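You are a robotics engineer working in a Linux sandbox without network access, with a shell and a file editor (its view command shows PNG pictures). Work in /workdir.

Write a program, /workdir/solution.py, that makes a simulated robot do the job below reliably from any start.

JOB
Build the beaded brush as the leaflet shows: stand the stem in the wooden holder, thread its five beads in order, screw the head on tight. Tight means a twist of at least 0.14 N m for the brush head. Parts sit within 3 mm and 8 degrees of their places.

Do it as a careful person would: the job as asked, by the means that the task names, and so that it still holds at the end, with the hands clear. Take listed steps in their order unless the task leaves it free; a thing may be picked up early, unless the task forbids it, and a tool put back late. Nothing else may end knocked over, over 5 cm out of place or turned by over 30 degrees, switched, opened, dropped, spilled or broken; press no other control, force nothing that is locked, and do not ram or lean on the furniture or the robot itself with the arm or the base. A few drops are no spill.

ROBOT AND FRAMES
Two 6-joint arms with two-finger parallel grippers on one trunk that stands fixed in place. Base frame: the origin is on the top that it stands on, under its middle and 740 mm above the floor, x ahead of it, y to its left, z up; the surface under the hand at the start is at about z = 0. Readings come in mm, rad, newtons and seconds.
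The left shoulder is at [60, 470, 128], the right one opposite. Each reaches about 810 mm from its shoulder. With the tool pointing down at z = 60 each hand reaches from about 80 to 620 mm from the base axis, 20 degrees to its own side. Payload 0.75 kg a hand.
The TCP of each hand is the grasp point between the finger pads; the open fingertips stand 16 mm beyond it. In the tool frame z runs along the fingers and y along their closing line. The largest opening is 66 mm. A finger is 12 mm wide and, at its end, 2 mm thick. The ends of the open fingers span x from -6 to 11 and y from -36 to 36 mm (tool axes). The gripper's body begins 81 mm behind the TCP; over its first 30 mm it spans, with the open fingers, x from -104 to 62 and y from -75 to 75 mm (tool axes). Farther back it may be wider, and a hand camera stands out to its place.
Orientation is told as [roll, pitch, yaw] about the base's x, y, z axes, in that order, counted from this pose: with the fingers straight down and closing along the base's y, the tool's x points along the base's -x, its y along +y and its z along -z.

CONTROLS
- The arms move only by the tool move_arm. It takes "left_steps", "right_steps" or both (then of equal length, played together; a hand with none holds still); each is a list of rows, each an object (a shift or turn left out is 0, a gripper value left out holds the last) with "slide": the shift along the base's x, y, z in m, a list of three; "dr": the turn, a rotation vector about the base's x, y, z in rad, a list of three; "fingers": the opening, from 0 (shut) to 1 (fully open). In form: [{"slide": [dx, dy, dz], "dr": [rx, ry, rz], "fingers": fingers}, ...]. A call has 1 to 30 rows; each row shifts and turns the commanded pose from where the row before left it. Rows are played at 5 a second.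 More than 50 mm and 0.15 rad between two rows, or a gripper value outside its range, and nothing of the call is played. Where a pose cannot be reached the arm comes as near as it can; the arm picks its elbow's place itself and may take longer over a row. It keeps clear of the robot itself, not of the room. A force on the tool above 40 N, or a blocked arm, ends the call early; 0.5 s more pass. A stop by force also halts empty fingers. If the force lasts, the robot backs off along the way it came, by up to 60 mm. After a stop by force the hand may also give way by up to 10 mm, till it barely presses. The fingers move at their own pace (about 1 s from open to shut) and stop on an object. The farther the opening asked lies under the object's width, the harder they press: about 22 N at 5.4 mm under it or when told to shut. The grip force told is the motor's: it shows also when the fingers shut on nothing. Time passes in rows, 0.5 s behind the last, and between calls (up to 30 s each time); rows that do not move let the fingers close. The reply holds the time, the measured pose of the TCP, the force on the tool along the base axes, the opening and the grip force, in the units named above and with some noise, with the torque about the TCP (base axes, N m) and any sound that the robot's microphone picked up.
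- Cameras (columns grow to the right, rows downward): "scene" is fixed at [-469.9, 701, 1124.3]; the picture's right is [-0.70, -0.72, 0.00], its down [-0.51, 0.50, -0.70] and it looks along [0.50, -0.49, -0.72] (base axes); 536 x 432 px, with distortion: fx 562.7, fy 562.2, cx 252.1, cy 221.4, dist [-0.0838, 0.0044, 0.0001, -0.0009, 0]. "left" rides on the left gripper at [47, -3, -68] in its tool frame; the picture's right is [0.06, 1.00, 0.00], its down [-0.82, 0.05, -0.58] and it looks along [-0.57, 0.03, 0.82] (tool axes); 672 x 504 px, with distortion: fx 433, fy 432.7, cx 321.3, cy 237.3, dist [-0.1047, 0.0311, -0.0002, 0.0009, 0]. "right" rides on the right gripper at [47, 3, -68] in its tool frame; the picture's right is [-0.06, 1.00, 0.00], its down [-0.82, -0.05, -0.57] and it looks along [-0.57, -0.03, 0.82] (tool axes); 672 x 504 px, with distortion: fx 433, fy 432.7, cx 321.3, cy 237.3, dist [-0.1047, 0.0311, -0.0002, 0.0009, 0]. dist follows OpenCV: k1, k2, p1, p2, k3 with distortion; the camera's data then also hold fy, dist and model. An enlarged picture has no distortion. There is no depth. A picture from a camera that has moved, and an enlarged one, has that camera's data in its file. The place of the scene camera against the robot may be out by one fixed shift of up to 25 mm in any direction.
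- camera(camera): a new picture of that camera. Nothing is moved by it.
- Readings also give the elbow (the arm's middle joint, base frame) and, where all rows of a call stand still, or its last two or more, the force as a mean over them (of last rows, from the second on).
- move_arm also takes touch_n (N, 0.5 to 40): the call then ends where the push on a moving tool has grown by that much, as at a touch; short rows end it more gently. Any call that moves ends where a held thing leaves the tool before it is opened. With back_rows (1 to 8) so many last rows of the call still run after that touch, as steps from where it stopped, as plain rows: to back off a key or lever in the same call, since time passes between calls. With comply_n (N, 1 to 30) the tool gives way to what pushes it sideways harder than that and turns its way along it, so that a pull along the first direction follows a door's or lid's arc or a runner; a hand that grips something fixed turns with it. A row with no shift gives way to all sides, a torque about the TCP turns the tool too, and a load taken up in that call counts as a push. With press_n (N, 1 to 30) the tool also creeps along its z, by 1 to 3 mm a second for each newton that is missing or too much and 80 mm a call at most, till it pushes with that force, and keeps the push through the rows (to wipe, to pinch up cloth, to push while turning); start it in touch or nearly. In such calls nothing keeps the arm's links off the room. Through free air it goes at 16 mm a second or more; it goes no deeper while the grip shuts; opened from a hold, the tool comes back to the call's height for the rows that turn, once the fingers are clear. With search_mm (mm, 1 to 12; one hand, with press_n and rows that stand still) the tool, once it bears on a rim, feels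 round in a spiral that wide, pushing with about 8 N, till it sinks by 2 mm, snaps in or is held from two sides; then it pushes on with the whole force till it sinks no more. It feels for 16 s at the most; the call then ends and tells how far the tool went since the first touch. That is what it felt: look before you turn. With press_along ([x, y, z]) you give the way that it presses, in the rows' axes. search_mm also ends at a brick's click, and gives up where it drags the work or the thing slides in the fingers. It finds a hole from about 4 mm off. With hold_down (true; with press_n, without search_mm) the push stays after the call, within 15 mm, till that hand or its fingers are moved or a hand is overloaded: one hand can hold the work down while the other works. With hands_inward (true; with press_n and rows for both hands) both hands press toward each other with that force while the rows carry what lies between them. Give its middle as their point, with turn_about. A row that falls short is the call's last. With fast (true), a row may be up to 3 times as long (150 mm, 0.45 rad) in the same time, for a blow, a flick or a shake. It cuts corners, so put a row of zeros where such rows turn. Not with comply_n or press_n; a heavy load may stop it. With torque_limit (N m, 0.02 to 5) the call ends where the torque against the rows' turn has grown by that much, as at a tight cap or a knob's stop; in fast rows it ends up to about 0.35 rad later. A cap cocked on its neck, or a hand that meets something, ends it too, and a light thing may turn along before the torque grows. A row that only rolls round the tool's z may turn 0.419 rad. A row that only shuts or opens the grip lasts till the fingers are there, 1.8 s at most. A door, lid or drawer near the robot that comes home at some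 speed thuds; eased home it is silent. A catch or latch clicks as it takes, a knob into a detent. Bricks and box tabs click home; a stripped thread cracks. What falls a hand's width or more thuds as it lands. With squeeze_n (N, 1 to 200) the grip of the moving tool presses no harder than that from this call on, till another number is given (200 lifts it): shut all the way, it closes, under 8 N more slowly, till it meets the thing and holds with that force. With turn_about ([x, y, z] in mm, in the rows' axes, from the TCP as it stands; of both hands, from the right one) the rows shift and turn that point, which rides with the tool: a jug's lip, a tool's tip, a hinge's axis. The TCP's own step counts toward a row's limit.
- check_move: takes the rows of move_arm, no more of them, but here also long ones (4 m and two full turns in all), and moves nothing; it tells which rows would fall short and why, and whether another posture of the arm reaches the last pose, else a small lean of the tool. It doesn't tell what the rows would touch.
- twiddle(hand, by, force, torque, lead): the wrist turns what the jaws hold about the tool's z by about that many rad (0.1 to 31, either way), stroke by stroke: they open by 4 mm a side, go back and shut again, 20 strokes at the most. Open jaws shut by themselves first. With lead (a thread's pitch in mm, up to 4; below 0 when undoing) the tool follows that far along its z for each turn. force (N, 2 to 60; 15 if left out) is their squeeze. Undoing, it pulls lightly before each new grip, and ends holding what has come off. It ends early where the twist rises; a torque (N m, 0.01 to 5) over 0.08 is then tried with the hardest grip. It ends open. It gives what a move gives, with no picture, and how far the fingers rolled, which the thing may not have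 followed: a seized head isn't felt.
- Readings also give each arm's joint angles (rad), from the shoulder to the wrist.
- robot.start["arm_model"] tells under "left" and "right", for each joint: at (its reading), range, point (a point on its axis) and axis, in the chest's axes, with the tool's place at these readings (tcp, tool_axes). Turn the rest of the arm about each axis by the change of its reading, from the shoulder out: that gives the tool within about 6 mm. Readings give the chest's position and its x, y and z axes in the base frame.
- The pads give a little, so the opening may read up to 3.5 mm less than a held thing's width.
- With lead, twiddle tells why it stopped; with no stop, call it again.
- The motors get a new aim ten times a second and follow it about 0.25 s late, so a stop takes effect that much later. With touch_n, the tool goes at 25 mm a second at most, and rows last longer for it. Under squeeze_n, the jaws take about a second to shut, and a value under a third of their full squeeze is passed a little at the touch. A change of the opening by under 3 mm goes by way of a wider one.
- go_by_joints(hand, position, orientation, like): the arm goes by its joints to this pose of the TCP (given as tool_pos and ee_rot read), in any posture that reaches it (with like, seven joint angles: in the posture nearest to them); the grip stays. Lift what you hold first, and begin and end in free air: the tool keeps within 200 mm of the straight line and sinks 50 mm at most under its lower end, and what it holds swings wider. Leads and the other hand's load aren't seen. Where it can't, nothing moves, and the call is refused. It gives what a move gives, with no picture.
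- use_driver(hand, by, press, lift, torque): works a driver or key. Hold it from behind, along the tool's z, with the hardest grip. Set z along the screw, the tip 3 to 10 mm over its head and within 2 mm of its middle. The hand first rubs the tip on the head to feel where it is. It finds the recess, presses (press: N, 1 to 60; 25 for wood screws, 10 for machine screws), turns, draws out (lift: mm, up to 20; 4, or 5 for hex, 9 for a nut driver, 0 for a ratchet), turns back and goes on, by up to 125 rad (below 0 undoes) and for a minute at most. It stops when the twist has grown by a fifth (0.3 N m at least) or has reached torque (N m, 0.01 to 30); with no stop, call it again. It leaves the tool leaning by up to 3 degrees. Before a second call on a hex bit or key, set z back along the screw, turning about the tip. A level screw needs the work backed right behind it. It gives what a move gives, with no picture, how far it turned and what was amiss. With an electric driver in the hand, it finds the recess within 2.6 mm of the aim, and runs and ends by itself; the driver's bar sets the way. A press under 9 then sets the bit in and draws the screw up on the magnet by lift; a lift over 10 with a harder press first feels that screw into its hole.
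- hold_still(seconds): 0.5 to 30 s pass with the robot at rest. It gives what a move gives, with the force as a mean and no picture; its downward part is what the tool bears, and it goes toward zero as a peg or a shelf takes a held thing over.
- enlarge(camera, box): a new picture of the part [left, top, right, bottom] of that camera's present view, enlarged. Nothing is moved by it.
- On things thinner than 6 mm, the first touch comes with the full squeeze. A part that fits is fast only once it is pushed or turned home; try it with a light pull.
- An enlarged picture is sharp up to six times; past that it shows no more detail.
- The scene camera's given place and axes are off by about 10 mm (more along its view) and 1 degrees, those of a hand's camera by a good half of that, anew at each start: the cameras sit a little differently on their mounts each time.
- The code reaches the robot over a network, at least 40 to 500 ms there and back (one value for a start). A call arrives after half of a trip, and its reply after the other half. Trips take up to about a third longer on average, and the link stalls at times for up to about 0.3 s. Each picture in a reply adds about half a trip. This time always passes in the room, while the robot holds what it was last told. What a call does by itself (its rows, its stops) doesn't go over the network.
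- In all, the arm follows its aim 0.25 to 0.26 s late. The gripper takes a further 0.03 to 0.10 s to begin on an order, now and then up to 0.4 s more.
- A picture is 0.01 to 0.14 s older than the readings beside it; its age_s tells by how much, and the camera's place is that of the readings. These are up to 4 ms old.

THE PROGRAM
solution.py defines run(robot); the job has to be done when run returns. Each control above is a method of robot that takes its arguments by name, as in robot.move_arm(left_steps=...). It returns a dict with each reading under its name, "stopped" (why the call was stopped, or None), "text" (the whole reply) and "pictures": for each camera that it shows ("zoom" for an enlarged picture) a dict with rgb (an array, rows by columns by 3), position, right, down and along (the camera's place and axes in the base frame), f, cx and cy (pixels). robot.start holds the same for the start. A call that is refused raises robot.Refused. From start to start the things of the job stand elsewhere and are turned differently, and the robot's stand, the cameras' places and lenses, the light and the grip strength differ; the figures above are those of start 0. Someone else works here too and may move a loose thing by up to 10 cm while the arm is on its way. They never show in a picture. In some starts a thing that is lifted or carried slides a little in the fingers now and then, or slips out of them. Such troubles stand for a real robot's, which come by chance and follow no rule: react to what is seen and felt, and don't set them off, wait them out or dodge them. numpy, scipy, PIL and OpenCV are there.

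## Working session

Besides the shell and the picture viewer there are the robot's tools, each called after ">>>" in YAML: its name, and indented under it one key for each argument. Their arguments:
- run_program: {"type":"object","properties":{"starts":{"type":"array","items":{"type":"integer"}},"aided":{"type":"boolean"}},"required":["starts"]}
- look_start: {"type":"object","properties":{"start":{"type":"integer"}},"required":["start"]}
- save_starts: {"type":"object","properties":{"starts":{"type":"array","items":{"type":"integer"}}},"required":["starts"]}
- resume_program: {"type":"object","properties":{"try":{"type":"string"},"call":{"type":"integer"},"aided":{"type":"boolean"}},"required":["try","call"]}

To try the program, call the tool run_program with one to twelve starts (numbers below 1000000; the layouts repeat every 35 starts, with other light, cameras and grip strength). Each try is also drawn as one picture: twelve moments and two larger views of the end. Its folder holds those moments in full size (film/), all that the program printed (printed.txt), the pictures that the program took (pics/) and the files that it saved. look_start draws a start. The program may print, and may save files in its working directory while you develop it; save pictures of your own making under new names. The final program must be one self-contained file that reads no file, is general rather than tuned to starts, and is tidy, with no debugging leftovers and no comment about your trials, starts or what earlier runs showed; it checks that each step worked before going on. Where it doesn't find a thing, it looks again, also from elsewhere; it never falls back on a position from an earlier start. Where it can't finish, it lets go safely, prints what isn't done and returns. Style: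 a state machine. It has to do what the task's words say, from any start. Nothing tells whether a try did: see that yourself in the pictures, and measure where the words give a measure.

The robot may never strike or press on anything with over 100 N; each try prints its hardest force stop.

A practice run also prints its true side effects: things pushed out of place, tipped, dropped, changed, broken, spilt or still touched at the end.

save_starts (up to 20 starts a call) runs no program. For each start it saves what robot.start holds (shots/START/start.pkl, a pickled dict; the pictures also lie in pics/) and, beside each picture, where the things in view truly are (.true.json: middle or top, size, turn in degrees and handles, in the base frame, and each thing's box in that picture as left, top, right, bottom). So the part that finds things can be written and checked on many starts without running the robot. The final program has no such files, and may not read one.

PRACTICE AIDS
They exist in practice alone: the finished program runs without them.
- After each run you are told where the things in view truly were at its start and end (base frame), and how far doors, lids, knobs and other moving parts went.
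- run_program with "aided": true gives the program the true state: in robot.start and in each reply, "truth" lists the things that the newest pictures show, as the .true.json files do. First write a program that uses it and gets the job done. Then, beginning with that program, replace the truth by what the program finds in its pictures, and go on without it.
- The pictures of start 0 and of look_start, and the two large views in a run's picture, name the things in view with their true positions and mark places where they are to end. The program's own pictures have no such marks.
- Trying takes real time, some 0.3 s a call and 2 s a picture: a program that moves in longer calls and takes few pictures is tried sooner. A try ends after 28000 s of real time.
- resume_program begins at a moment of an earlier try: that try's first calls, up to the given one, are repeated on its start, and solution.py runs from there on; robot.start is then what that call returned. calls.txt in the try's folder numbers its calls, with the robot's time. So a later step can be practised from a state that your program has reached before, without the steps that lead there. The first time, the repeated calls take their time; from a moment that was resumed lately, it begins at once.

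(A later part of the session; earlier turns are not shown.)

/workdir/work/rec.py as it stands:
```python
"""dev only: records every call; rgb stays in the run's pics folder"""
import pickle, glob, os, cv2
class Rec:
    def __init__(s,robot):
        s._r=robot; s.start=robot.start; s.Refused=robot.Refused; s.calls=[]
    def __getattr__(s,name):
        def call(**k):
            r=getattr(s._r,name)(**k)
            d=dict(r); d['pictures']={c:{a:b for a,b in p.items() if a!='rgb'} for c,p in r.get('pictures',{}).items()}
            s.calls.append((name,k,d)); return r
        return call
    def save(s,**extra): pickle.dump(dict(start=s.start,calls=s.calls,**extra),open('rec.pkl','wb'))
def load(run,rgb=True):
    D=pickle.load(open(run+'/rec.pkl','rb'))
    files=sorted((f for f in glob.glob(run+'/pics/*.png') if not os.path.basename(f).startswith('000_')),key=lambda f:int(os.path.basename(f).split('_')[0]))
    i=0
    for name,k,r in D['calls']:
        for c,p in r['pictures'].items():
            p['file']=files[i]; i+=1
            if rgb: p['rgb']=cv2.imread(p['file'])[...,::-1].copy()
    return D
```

```bash
cd /workdir && ls && wc -l src/* && cat work/build.py && cat src/a_head.py
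```

```text
pics
runs
shots
solution.py
src
start0
work
   29 src/a_head.py
  116 src/b_kin.py
  229 src/c_shape.py
  200 src/d_view.py
  203 src/e_fit.py
  311 src/f_world.py
  273 src/g_plan.py
  167 src/h_arm.py
  460 src/i_job.py
 1988 total
import glob,sys
def source(upto='z'):
    return '\n\n'.join(open(f).read().strip('\n')+'\n' for f in sorted(glob.glob('/workdir/src/[a-y]_*.py')) if f.split('/')[-1][0]<=upto)
if __name__=='__main__':
    s=source()
    if len(sys.argv)>1: s+='\n\n'+open(sys.argv[1]).read()
    open('/workdir/solution.py','w').write(s)
"""Build the beaded brush."""

import copy
from collections import Counter
from functools import cache, cached_property
from itertools import islice, product

import cv2
import numpy as np
from numpy.linalg import norm
from scipy.optimize import least_squares
from scipy.sparse.csgraph import shortest_path
from scipy.spatial import ConvexHull
from scipy.spatial.transform import Rotation

# The parts in the leaflet's order.
ORDER = ("stem", "teal bead", "white bead", "pink bead", "gold bead", "purple bead", "head")
HEAD_DEPTH = 5.5        # mm that the head slides onto the rod before its thread takes
SCREW_GRIP = 17.5       # mm above the head's middle at which the TCP turns it
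TIGHT = 0.14            # N m

UP = np.array([0.0, 0.0, 1.0])
HANDS = ("right", "left")
SIDE = {"right": 1, "left": -1}
SHOULDER = {"right": np.array([60.0, -470.0, 128.0]), "left": np.array([60.0, 470.0, 128.0])}
UPPER_ARM = np.array([59.55, 0.0, 300.0])
FOREARM = 300.0
WRIST_TO_TCP = 199.7
FINGERS_DOWN = np.diag([-1.0, 1.0, -1.0])
```

```bash
cd /workdir && cat src/i_job.py
```

```text
# --------------------------------------------------------------------------
# The job
# --------------------------------------------------------------------------

# Tool poses (x, y, z, yaw, pitch) of the right arm; the left arm's are their mirror images.
PARKED = (220, -470, 290, 0.0, 0.0)
SURVEY = [(170, -430, 270, 0.25, -0.1), (130, -350, 290, 0.7, 0.05), (120, -380, 270, 1.75, -0.1),
          (260, -330, 280, 2.4, 0.0), (290, -180, 290, 2.6, 0.05), (200, -170, 300, 1.5, -0.3),
          (130, -130, 270, 0.1, 0.25), (250, -250, 280, 1.1, 0.3)]
STRAY = np.array([90, 90, 60, 0.7, 0.2])


class Setback(Exception):
    """A step did not work."""


def station(arm, x, y, z, yaw, pitch):
    return Pose(hand_axes(SIDE[arm.hand] * yaw, pitch), [x, SIDE[arm.hand] * y, z])


class Job:
    """A state machine: each state is a method that returns the next one."""

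    def __init__(self, robot):
        self.robot, self.world = robot, World()
        self.arms = [Arm(robot, hand) for hand in HANDS]
        self.fitted = []
        self.tries, self.chance = Counter(), np.random.default_rng(0)
        self.offsets = {}       # per hand: where it sees the rod's tip, from where the tip should be
        self.free_twists = []   # what the wrist reads while the head runs freely
        self.tried_grips = []   # the grips that have not got hold of the present part
        self.tried_spins = []   # how the held part has been turned on its ways to the seat
        self.in_the_way = None  # a part that is being moved away from the holder
        self.grip = self.seat = self.spin = self.rested = self.turning = None
        self.calibrated = self.carrying = self.at_head = self.tight = False

    def run(self):
        state = self.begin
        while state:
            try:
                state = state()
            except (Setback, self.robot.Refused) as setback:
                print(f"{self.part}: {setback}")
                if state == self.finish:
                    break
                state = self.recover if self.again("setback", 12) else self.finish
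        missing = [f"the {name} is not fitted" for name in ORDER if name not in self.fitted]
        missing += ["the head is not tight"] * (not self.tight)
        print("Not done: " + ", ".join(missing) + "." if missing else "The brush is built.")

    @property
    def part(self):
        return self.in_the_way or ORDER[min(len(self.fitted), len(ORDER) - 1)]

    def again(self, what, most):
        """Count a try with the present part; False once there have been too many."""
        self.tries[self.part, what] += 1
        return self.tries[self.part, what] <= most

    # Moves

    def room(self):
        if self.carrying:
            return Room(self.arm, self.world.solids([self.part]), self.arm.opening,
                        load_balls(self.part, self.grip.hold))
        return Room(self.arm, self.world.solids(), self.arm.opening)

    def must(self, done):
        """Check that a move came to its end, and that a carried part is still there."""
        if self.carrying and not self.arm.holds:
            raise Setback("it left the fingers")
        if not done:
            raise Setback("the arm was stopped")

    def reach(self, goal):
        """Take the arm to a pose by a free way; False if there is none."""
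        route = self.room().route(goal)
        if not route or not self.arm.can_follow(route):
            return False
        for corner in route:
            self.must(self.arm.follow([corner]))
        return True

    def travel(self, goal):
        if not self.reach(goal):
            raise Setback("no free way")

    def swing(self, goal):
        """Take the arm to a pose high over the table, by its joints."""
        self.must(self.arm.follow([self.arm.rig.joints(goal)]))

    def use(self, arm):
        """Go on with an arm; the other one is parked first."""
        if arm is not self.arm:
            self.park()
            self.arm = arm

    def park(self):
        self.travel(station(self.arm, *PARKED))

    def let_go(self, opening):
        self.arm.fingers(opening)
        self.carrying = False

    def roll_left(self, angle):
        """How far clockwise the hand at the head has to roll to stand at an angle from its middle."""
        return SIDE[self.arm.hand] * (self.arm.rig.joints(self.turning.tool(angle))[5] - self.arm.q[5])

    def roll_to(self, angle):
        self.must(self.arm.roll(self.roll_left(angle)))

    def back_off(self):
        """Let go, and draw the hand away from what it was at."""
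        arm = self.arm
        self.let_go(max(arm.opening, 50 if self.at_head else 40))
        if self.at_head:
            self.at_head = False
            self.roll_to(0)
            arm.line(self.turning.tool(back=55), pace=10)
        else:
            arm.line(arm.tool.moved(-30 * arm.tool.axis), pace=10)

    def off_seat(self):
        """How far the part in the fingers is, or last was, beside the plumb line through its seat."""
        return norm((self.arm.tool @ self.grip.hold).p[:2] - self.seat.mouth[:2])

    def draw_out(self):
        """Lift the held part plumb till it is clear of its seat."""
        tool, clear = self.arm.tool, self.seat.tool(self.grip.hold, self.spin, 22)
        self.must(self.arm.line(tool.moved(((clear.p - tool.p) * UP).clip(0)), pace=8))

    def put_down(self):
        """Put the held part on a free spot and back off; False if there is no such spot."""
        arm, goal = self.arm, free_spot(self.world, self.grip, self.part, self.rested)
        if goal:
            self.travel(goal.moved(35 * UP))
            arm.lower(goal, goal.p[2])
            self.world.put(self.part, arm.tool @ self.grip.hold)
            self.let_go(self.grip.opening)
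            self.must(arm.line(backed_off(arm.tool)[-1]))
        return bool(goal)

    # Looks

    def views_from(self, poses, point, width):
        """Enlarged pictures of a point from some poses, which lie near the hand."""
        views = []
        for pose in poses:
            self.must(self.arm.line(pose))
            views.append(self.arm.zoom(point, width))
            if self.carrying:
                views[-1].fingers.append(SHAPES[self.part].solid.at(views[-1].tool @ self.grip.hold))
        return views

    def measure(self, name, poses, expected):
        """The exact pose of a thing that lies about where it is expected, seen from some poses; or None."""
        views = self.views_from(poses, expected.p, 55 + 3 * SHAPES[name].high)
        return sharpen(name, views, expected, self.world.blockers([name]), 9)

    def examine(self, name):
        """Look at a thing from three sides and note its pose; False if it is not there."""
        for _ in range(3):
            expected = self.world.poses[name].p
            arm, (poses, cost) = min(((arm, outlooks(self.world, arm, name)) for arm in self.arms),
                                     key=lambda option: option[1][1] + 0.01 * norm(SHOULDER[option[0].hand] - expected))
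            self.use(arm)
            arm.fingers(66)
            views = list(islice((arm.look() for pose in poses if self.reach(pose)), 3))
            if len(views) < 2:
                raise Setback(f"no hand can look at the {name}")
            pose = self.world.recognise(name, views)
            if not pose:
                return False
            self.world.put(name, pose)
            if norm(pose.p - expected) < 20:
                return True
        return False

    def sight_load(self):
        """Measure how the part lies in the fingers."""
        grip, size = self.grip, SHAPES[self.part].high
        view = self.arm.zoom((self.arm.tool @ grip.hold).p, 30 + 2.5 * size)
        hold, share = find_load(self.part, [view.place(Pose(np.eye(3), np.zeros(3)))], grip.hold)
        if share > 0.3:
            grip.hold = hold

    # States

    def begin(self):
        """Draw both hands up towards their shoulders, and park them."""
        for self.arm in self.arms:
            tool, shoulder = self.arm.tool, SHOULDER[self.arm.hand]
            out = (tool.p - shoulder)[:2]
            self.swing(Pose(tool.R, [*shoulder[:2] + out * min(1, 300 / norm(out)), PARKED[2]]))
            self.swing(station(self.arm, *PARKED))
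        return self.calibrate

    def calibrate(self):
        """Look over the table, and learn from the pictures where the hands and cameras truly are."""
        views = []
        for self.arm in self.arms:
            own = []
            for place in SURVEY:
                self.swing(station(self.arm, *place))
                own.append(self.arm.look())
            self.swing(station(self.arm, *PARKED))
            self.arm.rig.balance(own)
            if not find_fingertips(own):
                raise Setback("a hand's camera does not show its fingers")
            views += [view.place() for view in own]
        adjust([arm.rig for arm in self.arms], first_marks(views))
        self.calibrated = True
        self.world.take_stock([view.place() for view in views], self.fitted)
        return self.find_holder

    def search(self):
        """Look over the whole table again, each time from other places."""
        if not self.again("search", 5):
            return self.finish
        print(f"{self.part}: looking again")
        views, stray = [], STRAY * min(self.tries[self.part, "search"] / 3, 1)
        for arm in sorted(self.arms, key=lambda arm: arm is not self.arm):
            self.use(arm)
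            arm.fingers(66)
            for place in SURVEY + self.chance.uniform(-1, 1, np.shape(SURVEY)) * stray:
                if self.reach(station(arm, *place)):
                    views.append(arm.look())
        self.world.take_stock(views, self.fitted)
        return self.inspect if self.seat else self.find_holder

    def find_holder(self):
        if "holder" in self.world.poses and self.examine("holder"):
            self.seat = Seat(self.part, self.world.poses["holder"])
            return self.make_room
        self.world.poses.pop("holder", None)
        return self.search

    def make_room(self):
        """Before the stem goes in, turn to a part that could not be taken from beside it."""
        poses, later = self.world.poses, World()
        for name in ORDER[1:]:
            if name in poses and norm((poses[name].p - poses["holder"].p)[:2]) < 65 and self.examine(name):
                later.poses = {**poses, "brush": poses["holder"]}
                if not grips(later, self.arms, name) and self.again("make room", 4):
                    self.in_the_way = name
                    return self.plan
        return self.inspect

    def inspect(self):
        """Find how the next part lies."""
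        if self.part not in self.world.poses or not self.examine(self.part):
            return self.search
        return self.accept if self.seat.takes(self.world.poses[self.part]) else self.plan

    def plan(self):
        """Choose an arm and a grip, and go there. If need be, the hand may stay a little short of the grip."""
        options = sorted(grips(self.world, self.arms, self.part), key=lambda grip: sum(
            norm(turn_vector(grip.tool.R @ tried.tool.R.T)) < 0.4 for tried in self.tried_grips))
        for short, self.grip in product((0, 4), options[:30] + options[30::3][:40]):
            arm, tool = self.grip.arm, self.grip.tool
            self.use(arm)
            room, hover = Room(arm, self.world.solids(), self.grip.opening), backed_off(tool)[-1]
            route = room.route(hover)
            if route and arm.can_follow([*route, arm.rig.joints(tool.moved(-short * tool.axis))]):
                arm.fingers(self.grip.opening)
                self.travel(hover)
                return self.approach
        raise Setback("no grip is free")

    def approach(self):
        """Measure the part on the way in, and go round it."""
        arm, grip = self.arm, self.grip
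        self.tried_grips.append(grip)
        expected = grip.tool @ grip.hold
        self.rested = self.measure(self.part, backed_off(grip.tool)[:0:-1], expected)
        if not self.rested:
            self.must(arm.line(backed_off(grip.tool)[-1]))
            return self.inspect if self.again("approach", 4) else self.search
        self.must(arm.advance(grip.tool.moved(self.rested.p - expected.p)))
        return self.grasp

    def grasp(self):
        """Shut the fingers on the part and lift it."""
        arm, grip = self.arm, self.grip
        grip.hold = arm.tool.inverse() @ self.rested
        grip.hold.p[1] = 0
        arm.fingers(0)
        if not arm.holds:
            raise Setback("the fingers missed it")
        self.carrying, self.tried_grips, self.tried_spins = True, [], []
        self.must(arm.line(arm.tool.moved(15 * UP), pace=5))
        self.must(arm.line(arm.tool.moved(20 * UP), pace=10))
        return self.carry

    def carry(self):
        """Bring the part to its seat."""
        self.sight_load()
        self.seat = Seat(self.part, self.world.poses["holder"])
        if self.part != "stem":
            self.seat.mouth += self.offsets.get(self.arm.hand, 0)
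        cost, self.spin = self.seat.best_spin(self.arm, self.world.solids([self.part]), self.grip.hold,
                                              self.grip.opening, self.tried_spins)
        self.tried_spins.append(self.spin)
        if cost == np.inf or self.in_the_way:
            return self.set_down
        self.travel(self.seat.outlooks(self.arm, self.grip.hold, self.spin)[0])
        self.sight_load()
        return self.align

    def align(self):
        """Measure the socket or the rod's tip, in the posture in which the part will go in."""
        arm, seat = self.arm, self.seat
        poses = seat.outlooks(arm, self.grip.hold, self.spin)
        if self.part == "stem":
            holder = self.measure("holder", poses, seat.holder)
            if not holder:
                raise Setback("the socket can't be made out")
            seat.mouth = holder.place([0, 0, SHAPES["holder"].high])
            self.spin += wrap(np.arctan2(holder.R[1, 0], holder.R[0, 0]) - self.spin, np.pi / 3)
        else:
            views = self.views_from(poses, seat.mouth - 4 * UP, 55)
            tip = None if self.offsets.pop(arm.hand, None) is None else find_tip(views, seat.mouth, 5)
            tip = find_tip(views, seat.mouth, 10) if tip is None else tip
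            if tip is None:
                raise Setback("the rod's tip can't be made out")
            seat.mouth, self.offsets[arm.hand] = tip, tip - Seat(self.part, seat.holder).mouth
        return self.insert

    def insert(self):
        """Lower the part into the socket or onto the rod. After a miss, aim farther or nearer than it looks."""
        arm, seat = self.arm, self.seat
        sight = unit(seat.tool(self.grip.hold, self.spin, 0).R @ CLEAR_SIGHT * [1, 1, 0])
        seat.mouth = seat.mouth + (0, 2.2, -2.2, 0)[self.tries[self.part, "insert"] % 4] * sight
        start = seat.tool(self.grip.hold, self.spin, 19)
        if arm.tool.p[2] < start.p[2] - 5:
            self.draw_out()
        self.must(arm.line(start, pace=10))
        self.sight_load()
        entry = seat.tool(self.grip.hold, self.spin, 0).p[2]
        end = -1.0 if self.part == "head" else 1.0
        arm.lower(seat.tool(self.grip.hold, self.spin, end - seat.depth), entry)
        self.must(True)
        if self.part == "stem" and entry - arm.tool.p[2] < 9:
            arm.feel()
        self.sight_load()
        if entry - arm.tool.p[2] > min(seat.depth - 2.7, 9) and self.off_seat() < 7:
            return self.release
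        self.draw_out()
        print(f"{self.part}: it did not go in")
        self.tries[self.part, "insert"] += 1
        return self.carry if self.tries[self.part, "insert"] % 4 else self.set_down

    def release(self):
        """Let go, back off, and see that the part sits where it belongs."""
        seat = self.seat
        self.let_go(self.grip.opening)
        self.world.poses[self.part] = seat.part(self.spin, -seat.depth)
        pose = self.measure(self.part, backed_off(self.arm.tool)[1:], self.world.poses[self.part])
        return self.accept if pose and seat.takes(pose) else self.inspect

    def accept(self):
        """Note that the part is on its seat, and turn to the next one."""
        name, holder = self.part, self.world.poses["holder"]
        seat = Seat(name, holder)
        self.world.poses[name] = seat.part(seat.spins[0], -seat.depth)
        self.fitted.append(name)
        self.seat = Seat(self.part, holder)
        return self.reach_head if name == "head" else self.inspect

    def set_down(self):
        """Put the part down, to take it anew."""
        if not (self.again("set down", 4) and self.put_down()):
            return self.finish
        if self.in_the_way:
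            self.in_the_way, self.seat = None, Seat("stem", self.seat.holder)
            return self.make_room
        return self.inspect

    def reach_head(self):
        """Bring an upright hand round the head."""
        head = self.world.poses["head"]
        place = head.place([0, 0, SCREW_GRIP])
        self.turning = turning = max((Turning(self.world, arm, place) for arm in self.arms), key=lambda turning:
                                     np.ptp(turning.span) - 0.001 * norm(SHOULDER[turning.arm.hand] - place))
        if np.ptp(turning.span) < 1:
            raise Setback("no hand can turn it")
        self.use(turning.arm)
        self.arm.fingers(66)
        poses = [turning.tool(back=55, aside=aside) for aside in (22, -22)]
        self.travel(poses[0])
        head = self.measure("head", poses, head.moved(self.offsets.get(self.arm.hand, 0)))
        if not head:
            self.fitted.pop()
            return self.inspect if self.again("reach", 4) else self.finish
        turning.place = head.place([0, 0, SCREW_GRIP])
        self.must(self.arm.line(turning.tool(back=40)))
        self.must(self.arm.line(turning.tool(), pace=10))
        self.at_head = True
        return self.stroke

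    def stroke(self):
        """Take a new grip and turn the head till the wrist is at its end or the twist rises."""
        arm, (first, last) = self.arm, self.turning.span
        arm.fingers(50)
        self.roll_to(first)
        self.must(arm.settle(self.turning.tool(first), 1.0, 4))
        arm.fingers(0)
        if not arm.holds:
            raise Setback("it is not between the fingers")
        for _ in range(3):
            if not arm.roll((first - last) / 3, 0.1, torque_limit=0.08):
                return self.tighten
            self.free_twists.append(-arm.twist)
        if not self.again("stroke", 45 / (first - last)):
            raise Setback("its thread does not take")
        return self.stroke

    def tighten(self):
        """Turn on in small steps till the twist lies well over what counts as tight."""
        arm, twists = self.arm, []
        friction = np.median(self.free_twists) if self.free_twists else 0.08
        while self.roll_left(self.turning.span[1]) > 0.04 and len(twists) < 40:
            self.must(arm.roll(0.04))
            twists.append(-arm.twist - friction)
            if len(twists) > 2 and np.mean(twists[-3:]) > TIGHT + 0.06:
                break
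        self.tight = len(twists) > 2 and np.mean(twists[-3:]) > TIGHT + (0.06 if len(twists) < 40 else 0.02)
        return self.finish if self.tight or not self.again("tighten", 8) else self.stroke

    def recover(self):
        """After a setback: go on with a part that is still held, else let go, back off and look again."""
        arm = self.arm
        if not self.calibrated:
            return self.begin
        lost = self.carrying
        if self.carrying:
            arm.fingers(0)
            if arm.holds:
                if self.off_seat() < 18:
                    self.draw_out()
                return self.carry if self.again("carry", 3) else self.set_down
        threaded = lost and self.off_seat() < 12
        self.back_off()
        if "head" in self.fitted:
            return self.reach_head
        if threaded:
            self.world.poses[self.part] = self.seat.part(self.spin, -self.seat.depth)
        return self.inspect if threaded or self.seat and not lost and self.again("inspect", 2) else self.search

    def finish(self):
        """Let go and take the hand clear."""
        if self.carrying and not self.put_down():
            self.arm.lower(self.arm.tool.moved(-self.arm.tool.p[2] * UP), 0)
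        self.back_off()
        self.park()


def run(robot):
    Job(robot).run()
```

```bash
cd /workdir && cat src/h_arm.py src/g_plan.py; cat work/dev.py
```

```text
# --------------------------------------------------------------------------
# Arms
# --------------------------------------------------------------------------

class Arm:
    """One arm with its gripper and camera. Poses are true ones, in the base frame.

    q: the joint readings. aim: the joint angles that the motors were last told.
    slack: how far the aim is thought to lead each joint against its friction.
    """

    BACKLASH = np.array([2.5, 13.0, 4.5, 2.0, 3.5, 2.0]) * 1e-3
    FRICTION = 5.0      # N that the joints' friction reads as while the tool sinks

    def __init__(self, robot, hand):
        self.robot, self.hand = robot, hand
        self.rig = Rig(hand, robot.start)
        self.read(robot.start)
        self.aim, self.slack = inverse(hand, Pose(FINGERS_DOWN, robot.start[hand + "_tool_pos"])), np.zeros(6)

    def read(self, reply):
        axes = Rotation.from_euler("xyz", reply[self.hand + "_ee_rot"]).as_matrix() @ FINGERS_DOWN
        self.q = inverse(self.hand, Pose(axes, reply[self.hand + "_tool_pos"]))
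        self.stopped = reply.get("stopped")
        self.opening = reply[self.hand + "_gripper_width"]
        self.force = np.array(reply[self.hand + "_force"])
        self.twist = np.dot(reply[self.hand + "_ft_torque"], axes[:, 2])

    @property
    def tool(self):
        return self.rig.tool(self.q)

    @property
    def holds(self):
        """Whether the shut fingers have one of the parts between them."""
        return 9 < self.opening < 33

    @property
    def lead(self):
        """How far the aim has to lead the joints, apart from their friction."""
        return self.aim - self.q - self.slack

    def rows(self, aims):
        R, p = forward(self.hand, np.vstack([self.aim, aims]))[:2]
        turns = turn_vector(R[1:] @ R[:-1].transpose(0, 2, 1))
        return [{"slide": (s / 1000).tolist(), "dr": t.tolist()} for s, t in zip(np.diff(p, axis=0), turns)]

    def send(self, rows, **options):
        """Play rows; False if they were stopped or fell short, which sets the aim to where the arm is."""
        reply = self.robot.move_arm(**{self.hand + "_steps": rows}, **options)
        self.read(reply)
        if self.stopped or "out of reach" in reply["text"]:
            self.aim, self.slack = self.q, np.zeros(6)
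            return False
        return True

    def play(self, aims, **options):
        for first in range(0, len(aims), 30):
            if not self.send(self.rows(aims[first:first + 30]), **options):
                return False
            self.aim = aims[first:first + 30][-1]
        return True

    def follow(self, corners, pace=35.0):
        """Go through these joint angles, at pace mm a row at most, and come to rest."""
        before, aims = self.q, [self.aim]
        for corner in corners + self.lead:
            R, p = forward(self.hand, np.linspace(aims[-1], corner, 9))[:2]
            turns = norm(turn_vector(R[1:] @ R[:-1].transpose(0, 2, 1)), axis=1)
            count = 8 * max(norm(np.diff(p, axis=0), axis=1).max() / pace, turns.max() / 0.13)
            aims += list(np.linspace(aims[-1], corner, int(count) + 2)[1:])
        if not self.play(aims[1:] + aims[-1:] * 2):
            return not self.stopped and abs(corners[-1] - self.q).max() < 0.06
        moved = self.q - before
        led = (abs(moved) > 0.002) & (moved * (aims[-1] - aims[-2]) > 0)
        self.slack = np.clip(np.where(led, np.sign(moved), corners[-1] - self.q), -self.BACKLASH, self.BACKLASH)
        return True

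    def line(self, goal, pace=20.0):
        """Go straight to a pose. Joints that turn round are first led through their backlash."""
        start = self.tool
        swing = turn_vector(goal.R @ start.R.T)
        count = int(max(norm(goal.p - start.p) / pace, norm(swing) / 0.12)) + 1
        q, slack, corners = self.q, self.slack, []
        for share in np.arange(1, count + 1) / count:
            nxt = self.rig.joints(Pose(turn(share * swing) @ start.R, start.p + share * (goal.p - start.p)))
            slack = np.clip(slack + 3 * (nxt - q), -self.BACKLASH, self.BACKLASH)
            q = nxt
            corners.append(q + slack)
        return self.follow(corners)

    def settle(self, goal, tolerance=0.4, tries=6):
        """Go to a pose and correct what the soft joints leave over."""
        for _ in range(tries):
            if not self.line(goal):
                return False
            if norm(self.tool.p - goal.p) < tolerance and norm(turn_vector(goal.R @ self.tool.R.T)) < 0.008:
                break
        return True

    def can_follow(self, corners):
        """Whether the robot itself finds the way through these joint angles in reach."""
        ends = [self.aim, *corners + self.lead]
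        aims = np.vstack([np.linspace(a, b, 30 // len(corners) + 1)[1:] for a, b in zip(ends, ends[1:])])
        return "fall short" not in self.robot.check_move(**{self.hand + "_steps": self.rows(aims)})["text"]

    def advance(self, goal):
        """Go along the fingers to a pose in short steps. Where they meet the table, stop and ease off."""
        pushes = [self.FRICTION]
        for distance in (16, 10, 6, 3.5, 1.5, 0, 0, 0):
            if not self.line(goal.moved(-distance * goal.axis), pace=6):
                return False
            if distance < 6 and self.force[2] > np.median(pushes) + 4 or norm(self.tool.p - goal.p) < 1.2:
                break
            pushes.append(self.force[2])
        for _ in range(4):
            if self.force[2] > np.median(pushes) + 2:
                self.line(self.tool.moved(0.5 * UP))
        return True

    def lower(self, goal, entry):
        """Lower the tool plumb to a pose, with most care round the height entry. False at a touch."""
        pushes = [self.FRICTION]
        for _ in range(70):
            off = self.tool.p - goal.p
            if off[2] < 0.4:
                return True
            above = self.tool.p[2] - entry
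            step = 7.0 if above < -9 and off[2] > 10 else np.clip(above - 6, 2, 5)
            if 0.5 < above < 4.5 and norm(off[:2]) > 1.2:
                step = 0.6
            if not self.line(goal.moved(max(off[2] - step, 0) * UP)):
                break
            if self.tool.p[2] - goal.p[2] < off[2] - 1.2:
                pushes.append(self.force[2])
            if self.force[2] > np.median(pushes) + 7:
                break
        return False

    def feel(self):
        """Feel round for the hole under a held part, and press the part in."""
        self.send([{}] * 3, press_n=10, press_along=[0, 0, -1], search_mm=4)
        self.aim, self.slack = self.q, np.zeros(6)

    def roll(self, angle, step=0.13, **options):
        """Turn the last joint alone, clockwise as seen along the fingers."""
        turns = np.linspace(0, SIDE[self.hand] * angle, int(abs(angle) / step) + 2)[1:]
        return self.play(self.aim + turns[:, None] * np.eye(6)[5], **options)

    def fingers(self, opening):
        """Open or shut the fingers; they are told anew if a stop has halted them."""
        any(self.send([{"fingers": float(np.clip(opening / 66.0, 0, 1))}, {}]) for _ in range(3))

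    def look(self):
        return View(self.rig, self.robot.camera(camera=self.hand)["pictures"][self.hand], self.opening)

    def zoom(self, point, width):
        """An enlarged picture round a point that shows about width mm across."""
        lens = self.rig.lens
        local = (self.tool @ self.rig.mount()).local(point)
        xy = local[:2] / max(local[2], 1.0)
        middle = [lens["cx"], lens["cy"]] + lens["f"] * xy * (1 + lens["dist"][0] * min(xy @ xy, 1.0))
        full = np.array(lens["rgb"].shape[1::-1])
        size = np.clip(lens["f"] * width / max(local[2], 1.0) / full[0], 1 / 6, 1) * full
        corner = np.clip(middle - size / 2, 0, full - size)
        box = [int(n) for n in np.r_[corner, corner + size]]
        return View(self.rig, self.robot.enlarge(camera=self.hand, box=box)["pictures"]["zoom"], self.opening)
# --------------------------------------------------------------------------
# Planning
# --------------------------------------------------------------------------

JOINT_RANGES = np.array([(-2.9, 2.9), (-1.7, 1.15), (0.5, 3.0), (-2.4, 2.4), (0.22, 2.12), (-2.95, 2.95)])


def balls_in(solid, size=27.0):
    """Balls (x, y, z, radius) that cover a box, all but its very corners."""
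    low, high = solid.corners.min(0), solid.corners.max(0)
    counts = np.ceil((high - low) / size).astype(int)
    cell = (high - low) / counts
    return [(*(low + (np.array(index) + 0.5) * cell), 0.44 * norm(cell)) for index in np.ndindex(*counts)]


def hand_balls(opening):
    """Balls that cover the gripper; those of the fingers shrink to points at their ends."""
    finger = balls_in(KNUCKLE)
    for back in (0, 4, 9, 15, 22, 30, 40, 50, 61):
        section = FINGER.corners[:4] + back / 61 * (FINGER.corners[4:] - FINGER.corners[:4])
        finger += [(*point, 0.07 * back) for point in (*section, *loop(section).mean(1))]
    finger = np.array(finger) + [0, opening / 2, 0, 0]
    return np.vstack([finger, finger * [1, -1, 1, 1], *map(balls_in, HOUSING)])


def load_balls(name, hold):
    """Balls that cover a held part."""
    shape = SHAPES[name]
    balls = [(z, shape.radius + 2) for z in np.linspace(shape.low + 6, shape.high - 6, 5)]
    balls += [(z, 5) for z in np.arange(22, STEM_TIP, 7) if name == "stem"]
    return np.array([(*hold.place([0, 0, z]), radius) for z, radius in balls])


class Room:
    """The free space that an arm has among some solids, with its fingers at an opening and with a load."""

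    MARGIN = 12.0

    def __init__(self, arm, solids, opening, load=np.zeros((0, 4))):
        self.arm, self.solids = arm, solids
        self.balls = np.vstack([hand_balls(opening), load])

    def gaps(self, q):
        """For joint angles q[n, 6]: the gaps to the table and to each solid, up to 30 mm."""
        errors = self.arm.rig.errors
        R, p, wrist, elbow = forward(self.arm.hand, np.array(q) + errors[:6])
        forearm = elbow[:, None] + np.linspace(0, 1, 9)[:, None] * (wrist - elbow)[:, None]
        points = np.concatenate([self.balls[:, :3] @ R.transpose(0, 2, 1) + p[:, None], forearm], 1) + errors[6:9]
        radii = np.r_[self.balls[:, 3], np.full(9, 48.0)]
        gaps = np.full((len(points), 1 + len(self.solids)), 30.0)
        gaps[:, 0] = (points[..., 2] - radii).min(1).clip(max=30)
        low, high = (points - radii[:, None]).min(1) - 30, (points + radii[:, None]).max(1) + 30
        for i, solid in enumerate(self.solids, 1):
            near = np.all((low < solid.corners.max(0)) & (high > solid.corners.min(0)), 1)
            if near.any():
                distances = np.maximum(solid.distance(points[near].reshape(-1, 3)).reshape(near.sum(), -1),
                                       norm(points[near] - solid.middle, axis=2) - solid.size)
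                gaps[near, i] = (distances - radii).min(1).clip(max=30)
        return gaps

    def joints(self, pose):
        """The joint angles for a pose, or None if they are out of range."""
        q = self.arm.rig.joints(pose)
        return q if np.all((q > JOINT_RANGES[:, 0]) & (q < JOINT_RANGES[:, 1])) else None

    def cost(self, poses, least=0.8):
        """How awkward it is to go through some poses; infinite if that can't be done."""
        q = [self.joints(pose) for pose in poses]
        if any(each is None for each in q) or abs(np.diff(q, axis=0)).max(initial=0) > 1.2:
            return np.inf
        q, gaps = np.array(q), self.gaps(q).min(0)
        if gaps.min() < least:
            return np.inf
        strain = (0.4 * q[:, 3] ** 2 + 0.05 * q[:, 5] ** 2 + 3 * ramp(q[:, 2], 1.1, 0.5) ** 2
                  + 3 * ramp(q[:, 4], 0.6, 0.22) ** 2 + 2 * ramp(q[:, 2], 2.6, 3.0) ** 2)
        return strain.max() + 8 * np.exp(-gaps[1:] / 4).sum()

    def route(self, goal):
        """Joint angles that lead from where the arm is to a pose without touching anything, or None."""
        ends = [self.arm.q, self.joints(goal)]
        if ends[1] is None:
            return None
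        places, tight = forward(self.arm.hand, ends)[1], self.gaps(ends).min(1)
        nodes = ends + [q for end in ends for q in self.lifts(end) if q is not None]
        nodes += [q for end in (0, 1) for q in self.lifts(np.r_[ends[end][:3], ends[1 - end][3:]]) if q is not None]
        p = forward(self.arm.hand, nodes)[1]
        lengths = 40 + norm(p[:, None] - p, axis=2) + 60 * norm(np.array(nodes)[:, None] - nodes, axis=2)

        @cache
        def free(a, b):
            q = np.linspace(nodes[a], nodes[b], int(lengths[a, b] / 10) + 2)
            away = norm(forward(self.arm.hand, q)[1][:, None] - places, axis=2)
            return np.all(self.gaps(q).min(1) >= (tight - 0.5 + 0.1 * away).min(1).clip(max=self.MARGIN))

        while True:
            before = shortest_path(np.where(np.isinf(lengths), 0, lengths), indices=0, return_predecessors=True)[1]
            if before[1] < 0:
                return None
            path = [1]
            while path[0]:
                path.insert(0, before[path[0]])
            blocked = next((step for step in zip(path, path[1:]) if not free(*step)), None)
            if not blocked:
                return [nodes[i] for i in path[1:]]
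            lengths[blocked] = np.inf

    def lifts(self, q):
        """Postures above one: straight up, back along the fingers and towards the shoulder."""
        tool = self.arm.rig.tool(q)
        inward = unit((SHOULDER[self.arm.hand] - tool.p) * [1, 1, 0])
        shifts = [40 * UP, -50 * tool.axis, 100 * UP, 70 * UP + 80 * inward, 160 * UP + 40 * inward,
                  (250 - tool.p[2]) * UP + 120 * inward]
        return [self.joints(tool.moved(shift)) for shift in shifts]


def outlooks(world, arm, name):
    """Tool poses from which the camera sees a thing well, from different sides; and the cost of the first three."""
    point, room = world.poses[name].p, Room(arm, world.solids(), 66)
    blockers, mount, options = world.blockers([name]), arm.rig.mount(), []
    skin = world.poses[name].place(SHAPES[name].solid.corners)
    for yaw in np.arange(0, 2 * np.pi, np.pi / 12):
        for pitch, distance, extra in ((0.15, 0, 0), (0.4, 0, 0.5), (-0.15, 10, 1), (0.15, 50, 1.5), (0.5, 70, 2)):
            R = hand_axes(yaw, pitch)
            tool = Pose(R, point - R @ mount.axis * (50 + 1.5 * SHAPES[name].high + distance))
            cost = room.cost([tool], least=8) + extra
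            if cost < np.inf:
                hidden = np.any([solid.hides((tool @ mount).p, skin) for solid in blockers], 0)
                options.append((cost + 8 * hidden.mean(), yaw, tool))
    chosen = []
    for _ in range(9 if options else 0):
        chosen.append(min(options, key=lambda option: option[0] + sum(
            6 * ramp(abs(wrap(option[1] - other[1])), 0.8, 0.0) for other in chosen)))
    chosen[:3] = sorted(chosen[:3], key=lambda option: wrap(option[1] - chosen[0][1]))
    return [tool for _, _, tool in chosen], sum(cost for cost, _, _ in chosen[:3]) if chosen else np.inf


class Seat:
    """Where a part belongs: its lower end goes in at mouth, and down from there by depth."""

    def __init__(self, name, holder):
        self.name, self.holder = name, holder
        foot = SHAPES["holder"].high - SOCKET_DEPTH - SHAPES["stem"].low
        if name == "stem":
            self.mouth, self.depth = holder.p + SHAPES["holder"].high * UP, SOCKET_DEPTH
            self.spins = np.arctan2(holder.R[1, 0], holder.R[0, 0]) + np.arange(6) * np.pi / 3
        else:
            below = sum(SHAPES[other].high - SHAPES[other].low for other in ORDER[1:ORDER.index(name)])
            self.mouth = holder.p + (foot + STEM_TIP) * UP
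            self.depth = HEAD_DEPTH if name == "head" else STEM_TIP - SHAPES["stem"].high - below
            self.spins = np.arange(24) * np.pi / 12

    def part(self, spin, height):
        """The part's pose with its lower end at some height over the mouth."""
        return Pose(about(2, spin), self.mouth + (height - SHAPES[self.name].low) * UP)

    def takes(self, pose):
        """Whether a part with this pose sits on the seat."""
        off = pose.p - self.part(0, -self.depth).p
        return norm(off[:2]) < 9 and abs(off[2]) < 5 and abs(pose.axis[2]) > 0.95

    def tool(self, hold, spin, height):
        return self.part(spin, height) @ hold.inverse()

    def outlooks(self, arm, hold, spin):
        """Two tool poses from which the camera sees the mouth on either side of the held part."""
        tool, eye, load = self.tool(hold, spin, 18), arm.rig.mount().p, SHAPES[self.name].solid.at(hold)
        distance = np.clip((self.mouth - tool.place(eye))[2] / min((tool.R @ CLEAR_SIGHT)[2], -0.05), 115, 165)
        poses = []
        for side in (1, -1):
            spots = (eye + distance * CLEAR_SIGHT) * [1, 0, 1] + side * np.arange(26, 85, 4)[:, None] * [0, 1, 0]
            poses.append(Pose(tool.R, self.mouth - tool.R @ spots[load.hides(eye, spots, 4.0).argmin()]))
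        return poses

    def best_spin(self, arm, solids, hold, opening, tried=()):
        """The least cost of fitting the part as it is held, and the turn about the upright for that."""
        room, costs = Room(arm, solids, opening), []
        if hold.axis @ CLEAR_SIGHT > -0.05:
            return np.inf, 0.0
        for spin in self.spins:
            seated = self.tool(hold, spin, -self.depth)
            poses = [*self.outlooks(arm, hold, spin), self.tool(hold, spin, 12),
                     self.tool(hold, spin, -self.depth / 2), seated, *backed_off(seated)]
            costs.append(room.cost(poses, least=2) + 2 * ramp(abs(wrap(spin - np.array(tried))), 0.5, 0).sum())
        return min(costs), self.spins[np.argmin(costs)]


def backed_off(tool):
    """The poses on the way back from a grip, along the fingers."""
    return [tool.moved(-distance * tool.axis) for distance in (10, 25, 55)]


class Grip:
    """A way to take a part: the arm, the tool's pose, the fingers' opening and the part's pose in the hand."""

    def __init__(self, arm, tool, opening, part):
        self.arm, self.tool, self.opening = arm, tool, opening
        self.hold = tool.inverse() @ part


def grip_poses(name, pose):
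    """Tool poses that grip a part where it lies, each with the part's pose, the kind of grip and a cost."""
    shape = SHAPES[name]
    heights = {"stem": (9.0, -4.0), "head": (5.0, -8.0, -19.0)}.get(name, (0.0,))
    slants = (0.5, 0.7, 0.9, 1.1, 1.3, 1.55, 1.8, 2.1)
    if name != "stem":
        slants = (0.4, 0.6, 0.25, 0.8, 0.0, 1.0, -0.2, 1.2, -0.4, 1.4, -0.6, 1.6, -0.85, 1.85, -1.1, 2.1,
                  2.35, -2.1, -2.35)
    spins = np.arange(24) * np.pi / 12
    if shape.period:
        spins = np.arange(0, 2 * np.pi - 0.01, np.pi / 6 if pose.axis[2] < 0.5 else shape.period) + np.pi / 6
    parts = (pose, pose @ FLIP) if "bead" in name else (pose,)
    for part, height, slant, spin in product(parts, heights, slants, spins):
        R = part.R @ hand_axes(spin, slant)
        if R[2, 2] < -0.55 and abs(R[2, 1]) < 0.45:
            cost = 0.5 * slants.index(slant) + 2 * heights.index(height) + 6 * abs(R[2, 1])
            yield Pose(R, part.place([0, 0, height]) - R @ PAD), part, (height, slant), cost


def grips(world, arms, name):
    """The ways to take a part, best first. Those after which it has to be taken anew come last."""
    pose, shape = world.poses[name], SHAPES[name]
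    seat, others, options = Seat(name, world.poses["holder"]), world.solids([name]), []
    for arm in arms:
        fitting = {}
        rooms = {2 * shape.radius + spare: Room(arm, others, 2 * shape.radius + spare) for spare in (18, 8)}
        for tool, part, kind, cost in grip_poses(name, pose):
            ways = [(np.inf, None)]
            for narrow, (opening, room) in enumerate(rooms.items()):
                tips = np.vstack([(tool @ side).place(FINGER.corners[:4]) for side in finger_places(opening)])
                rise = max(shape.lowest(pose) + 1.3 - tips[:, 2].min(), 0)
                grip = Grip(arm, tool.moved(rise * UP), opening, part)
                if rise < 4.5:
                    ways.append((narrow + room.cost([grip.tool, *backed_off(grip.tool), grip.tool.moved(35 * UP)]), grip))
            tightness, grip = min(ways, key=lambda way: way[0])
            if grip:
                if kind not in fitting:
                    fitting[kind] = seat.best_spin(arm, others, grip.hold, grip.opening)[0]
                options.append((cost + tightness + min(fitting[kind], 30), grip))
    return [grip for _, grip in sorted(options, key=lambda option: option[0])]


def free_spot(world, grip, name, rested):
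    """A tool pose that sets a held part down on a free spot near the holder, upright or as it rested; or None."""
    others, room = world.solids([name]), Room(grip.arm, world.solids([name]), grip.opening)
    spots = [250, 0, 5] + grid((180, 20), (320, 20), (0, 1))
    clear = np.min([solid.distance(spots) for solid in others], 0)
    merit = clear.clip(max=75 + 50 * (name == "stem")) - 0.1 * norm(spots - world.poses["holder"].p, axis=1)
    for R in (np.eye(3), rested.R) if "bead" in name else (rested.R,):
        for spot in spots[np.argsort(-merit)[:60]]:
            place = np.r_[spot[:2], -SHAPES[name].lowest(Pose(R, np.zeros(3)))]
            tools = [Pose(about(2, yaw) @ R, place) @ grip.hold.inverse() for yaw in np.arange(12) * np.pi / 6]
            costs = [room.cost([tool.moved(UP), tool.moved(35 * UP), *backed_off(tool)], least=0.5) for tool in tools]
            if min(costs) < 6:
                return tools[np.argmin(costs)]
    return None


class Turning:
    """How an upright hand gets round the head at a place, and how far it can roll there."""

    def __init__(self, world, arm, place):
        self.arm, self.place = arm, place
        self.inward = unit((SHOULDER[arm.hand] - place) * [1, 1, 0])
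        self.middle = np.arctan2(-self.inward[1], -self.inward[0])
        room, self.span = Room(arm, world.solids(["head"]), 50), []
        for side in (1, -1):
            turns = np.arange(15) * 0.2
            free = np.cumprod([room.cost([self.tool(side * angle)], least=6) < np.inf for angle in turns])
            self.span.append(side * (turns * free).max())

    def tool(self, angle=0.0, back=0.0, aside=0.0):
        """The tool's pose, turned anticlockwise from its middle, and drawn back towards the shoulder."""
        return Pose(hand_axes(self.middle + angle), self.place + back * self.inward + aside * np.cross(UP, self.inward))
# ---- dev wrapper ----
import sys,time as _time,traceback,pickle as _pk; sys.path.insert(0,'/workdir/work')
from rec import Rec
np.set_printoptions(suppress=True,precision=1,linewidth=200)
_TN={'head':'brush head','stem':'brush stem'}
_LOG=[]; _print=print; _CASES=[]; _JOB=[None]; _DEPTH=[0]
def _log(*a): _LOG.append(' '.join(str(x) for x in a))
def print(*a): _log('PRINT',*a); _print(*a)
def _truth(robot,name,full=False):
    for n,k,r in robot.calls[::-1]:
        if r['pictures']:
            for t in r.get('truth',[]):
                if t['name']==_TN.get(name,name): return t if full else '%s tilt %s yaw %s'%(t['centre'],t.get('tilt'),t.get('yaw'))
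            return None if full else '-'
_vinit=View.__init__
def _vi(self,*a):
    _vinit(self,*a); self.call=len(_JOB[0].robot.calls)-1 if _JOB[0] else None
View.__init__=_vi
def _pack(x):
    if isinstance(x,View): return ('#view',x.rig.hand,x.call,x.opening,_pack(x.tool),[s.corners for s in x.fingers[4:]])
    if isinstance(x,Pose): return ('#pose',x.R.copy(),x.p.copy())
    if isinstance(x,Solid): return ('#solid',x.corners)
    if isinstance(x,World): return ('#world',{k:_pack(v) for k,v in x.poses.items()})
    if isinstance(x,Shape): return ('#shape',[k for k,v in SHAPES.items() if v is x][0])
    if isinstance(x,Arm): return ('#arm',x.hand,x.q.copy())
    if isinstance(x,Grip): return None
    if isinstance(x,(list,tuple)): return [_pack(y) for y in x]
    return copy.deepcopy(x)
def _spy(fname,fmt,cls=None):
    f=getattr(cls,fname) if cls else globals()[fname]
    def g(*a,**k):
        if _DEPTH[0]: return f(*a,**k)
        args=_pack(a); _DEPTH[0]+=1
        try: r=f(*a,**k)
        finally: _DEPTH[0]-=1
        j=_JOB[0]
        _CASES.append(dict(f=fname,args=args,out=_pack(r) if fname!='grips' else None,call=len(j.robot.calls),part=j.part,world=_pack(j.world),rigs={x.hand:(x.rig.errors.copy(),x.rig.fingertips.copy(),x.rig.gains.copy()) for x in j.arms}))
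        _log('   ',fname,'#%d'%(len(_CASES)-1),fmt(r,*a)); return r
    if cls: setattr(cls,fname,g)
    else: globals()[fname]=g
_tilt=lambda p:np.degrees(np.arccos(np.clip(p.axis[2],-1,1)))
_pp=lambda r:'%s tilt %.0f yaw %.0f'%(r.p,_tilt(r),np.degrees(np.arctan2(r.R[1,0],r.R[0,0])))
_ed=lambda n,v,p,b:' edges %.2f'%best_by_edges(v,SHAPES[n],p,cube(0,1),.5,blockers=b)[1]
_spy('sharpen',lambda r,n,v,p,b,*a:'%s '%n+('d%s tilt %.0f'%(r.p-p.p,_tilt(r))+_ed(n,v,r,b) if r else 'NONE'))
_spy('find_load',lambda r,n,v,h:'d%s turn %s share %.2f'%(r[0].p-h.p,np.degrees(turn_vector(r[0].R@h.R.T)),r[1]))
_spy('find_tip',lambda r,v,p,*s:'d%s'%(r-p) if r is not None else 'NONE')
_spy('recognise',lambda r,w,n,v:'%s '%n+(_pp(r)+_ed(n,v,r,w.blockers([n])) if r else 'NONE'),World)
_spy('take_stock',lambda r,w,v,f:'missing %s'%[n for n in (*w.LOOSE,*BOARDS,'leaflet','holder') if n not in w.poses],World)
_spy('grips',lambda r,w,a,n:'%d'%len(r)+(' %s slant %.2f open %.0f'%(r[0].arm.hand,np.arctan2(-r[0].hold.axis[0],-r[0].hold.axis[2]),r[0].opening) if r else ''))
def _state(name):
    f=getattr(Job,name)
    def g(self):
        _log('%s [%s %s] call %d t %.0f'%(name.upper(),self.part,self.arm.hand,len(self.robot.calls),_time.process_time()))
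        part=self.part
        try: return f(self)
        finally:
            if name in('inspect','approach','insert','release','stroke','tighten','set_down','reach_head'): _log('    truth',_truth(self.robot,part),'open %.1f twist %.2f'%(self.arm.opening,self.arm.twist))
    setattr(Job,name,g)
for _n in 'begin calibrate search find_holder make_room inspect plan approach grasp carry align insert release set_down reach_head stroke tighten recover finish'.split(): _state(_n)
_lower=Arm.lower
def _l(self,goal,entry,*aa):
    tr=[]; line=self.line
    def spy(*a,**k):
        r=line(*a,**k); d=self.tool.p-goal.p; tr.append('%.0f:%.1f/%.0f'%(self.tool.p[2]-entry,norm(d[:2]),self.force[2])); return r
    self.line=spy
    try: r=_lower(self,goal,entry,*aa)
    finally: del self.line
    _log('    lower',r,' '.join(tr)); return r
Arm.lower=_l
_send=Arm.send
def _s(self,rows,**o):
    r=_send(self,rows,**o); rep=self.robot.calls[-1][2]
    if rep['stopped']: _log('    STOP',rep['stopped'][:110])
    if rep.get('sound') or 'thud' in rep['text'] or 'crack' in rep['text']: _log('    SOUND',[l for l in rep['text'].split('\n') if 'sound' in l or 'thud' in l or 'crack' in l])
    return r
Arm.send=_s
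def run(robot):
    robot=Rec(robot)
    try:
        _JOB[0]=Job(robot); _JOB[0].run()
    except Exception: _log(traceback.format_exc()); _print(traceback.format_exc()[-600:])
    finally: robot.save(cases=_CASES); open('log.txt','w').write('\n'.join(_LOG)+'\n')
```

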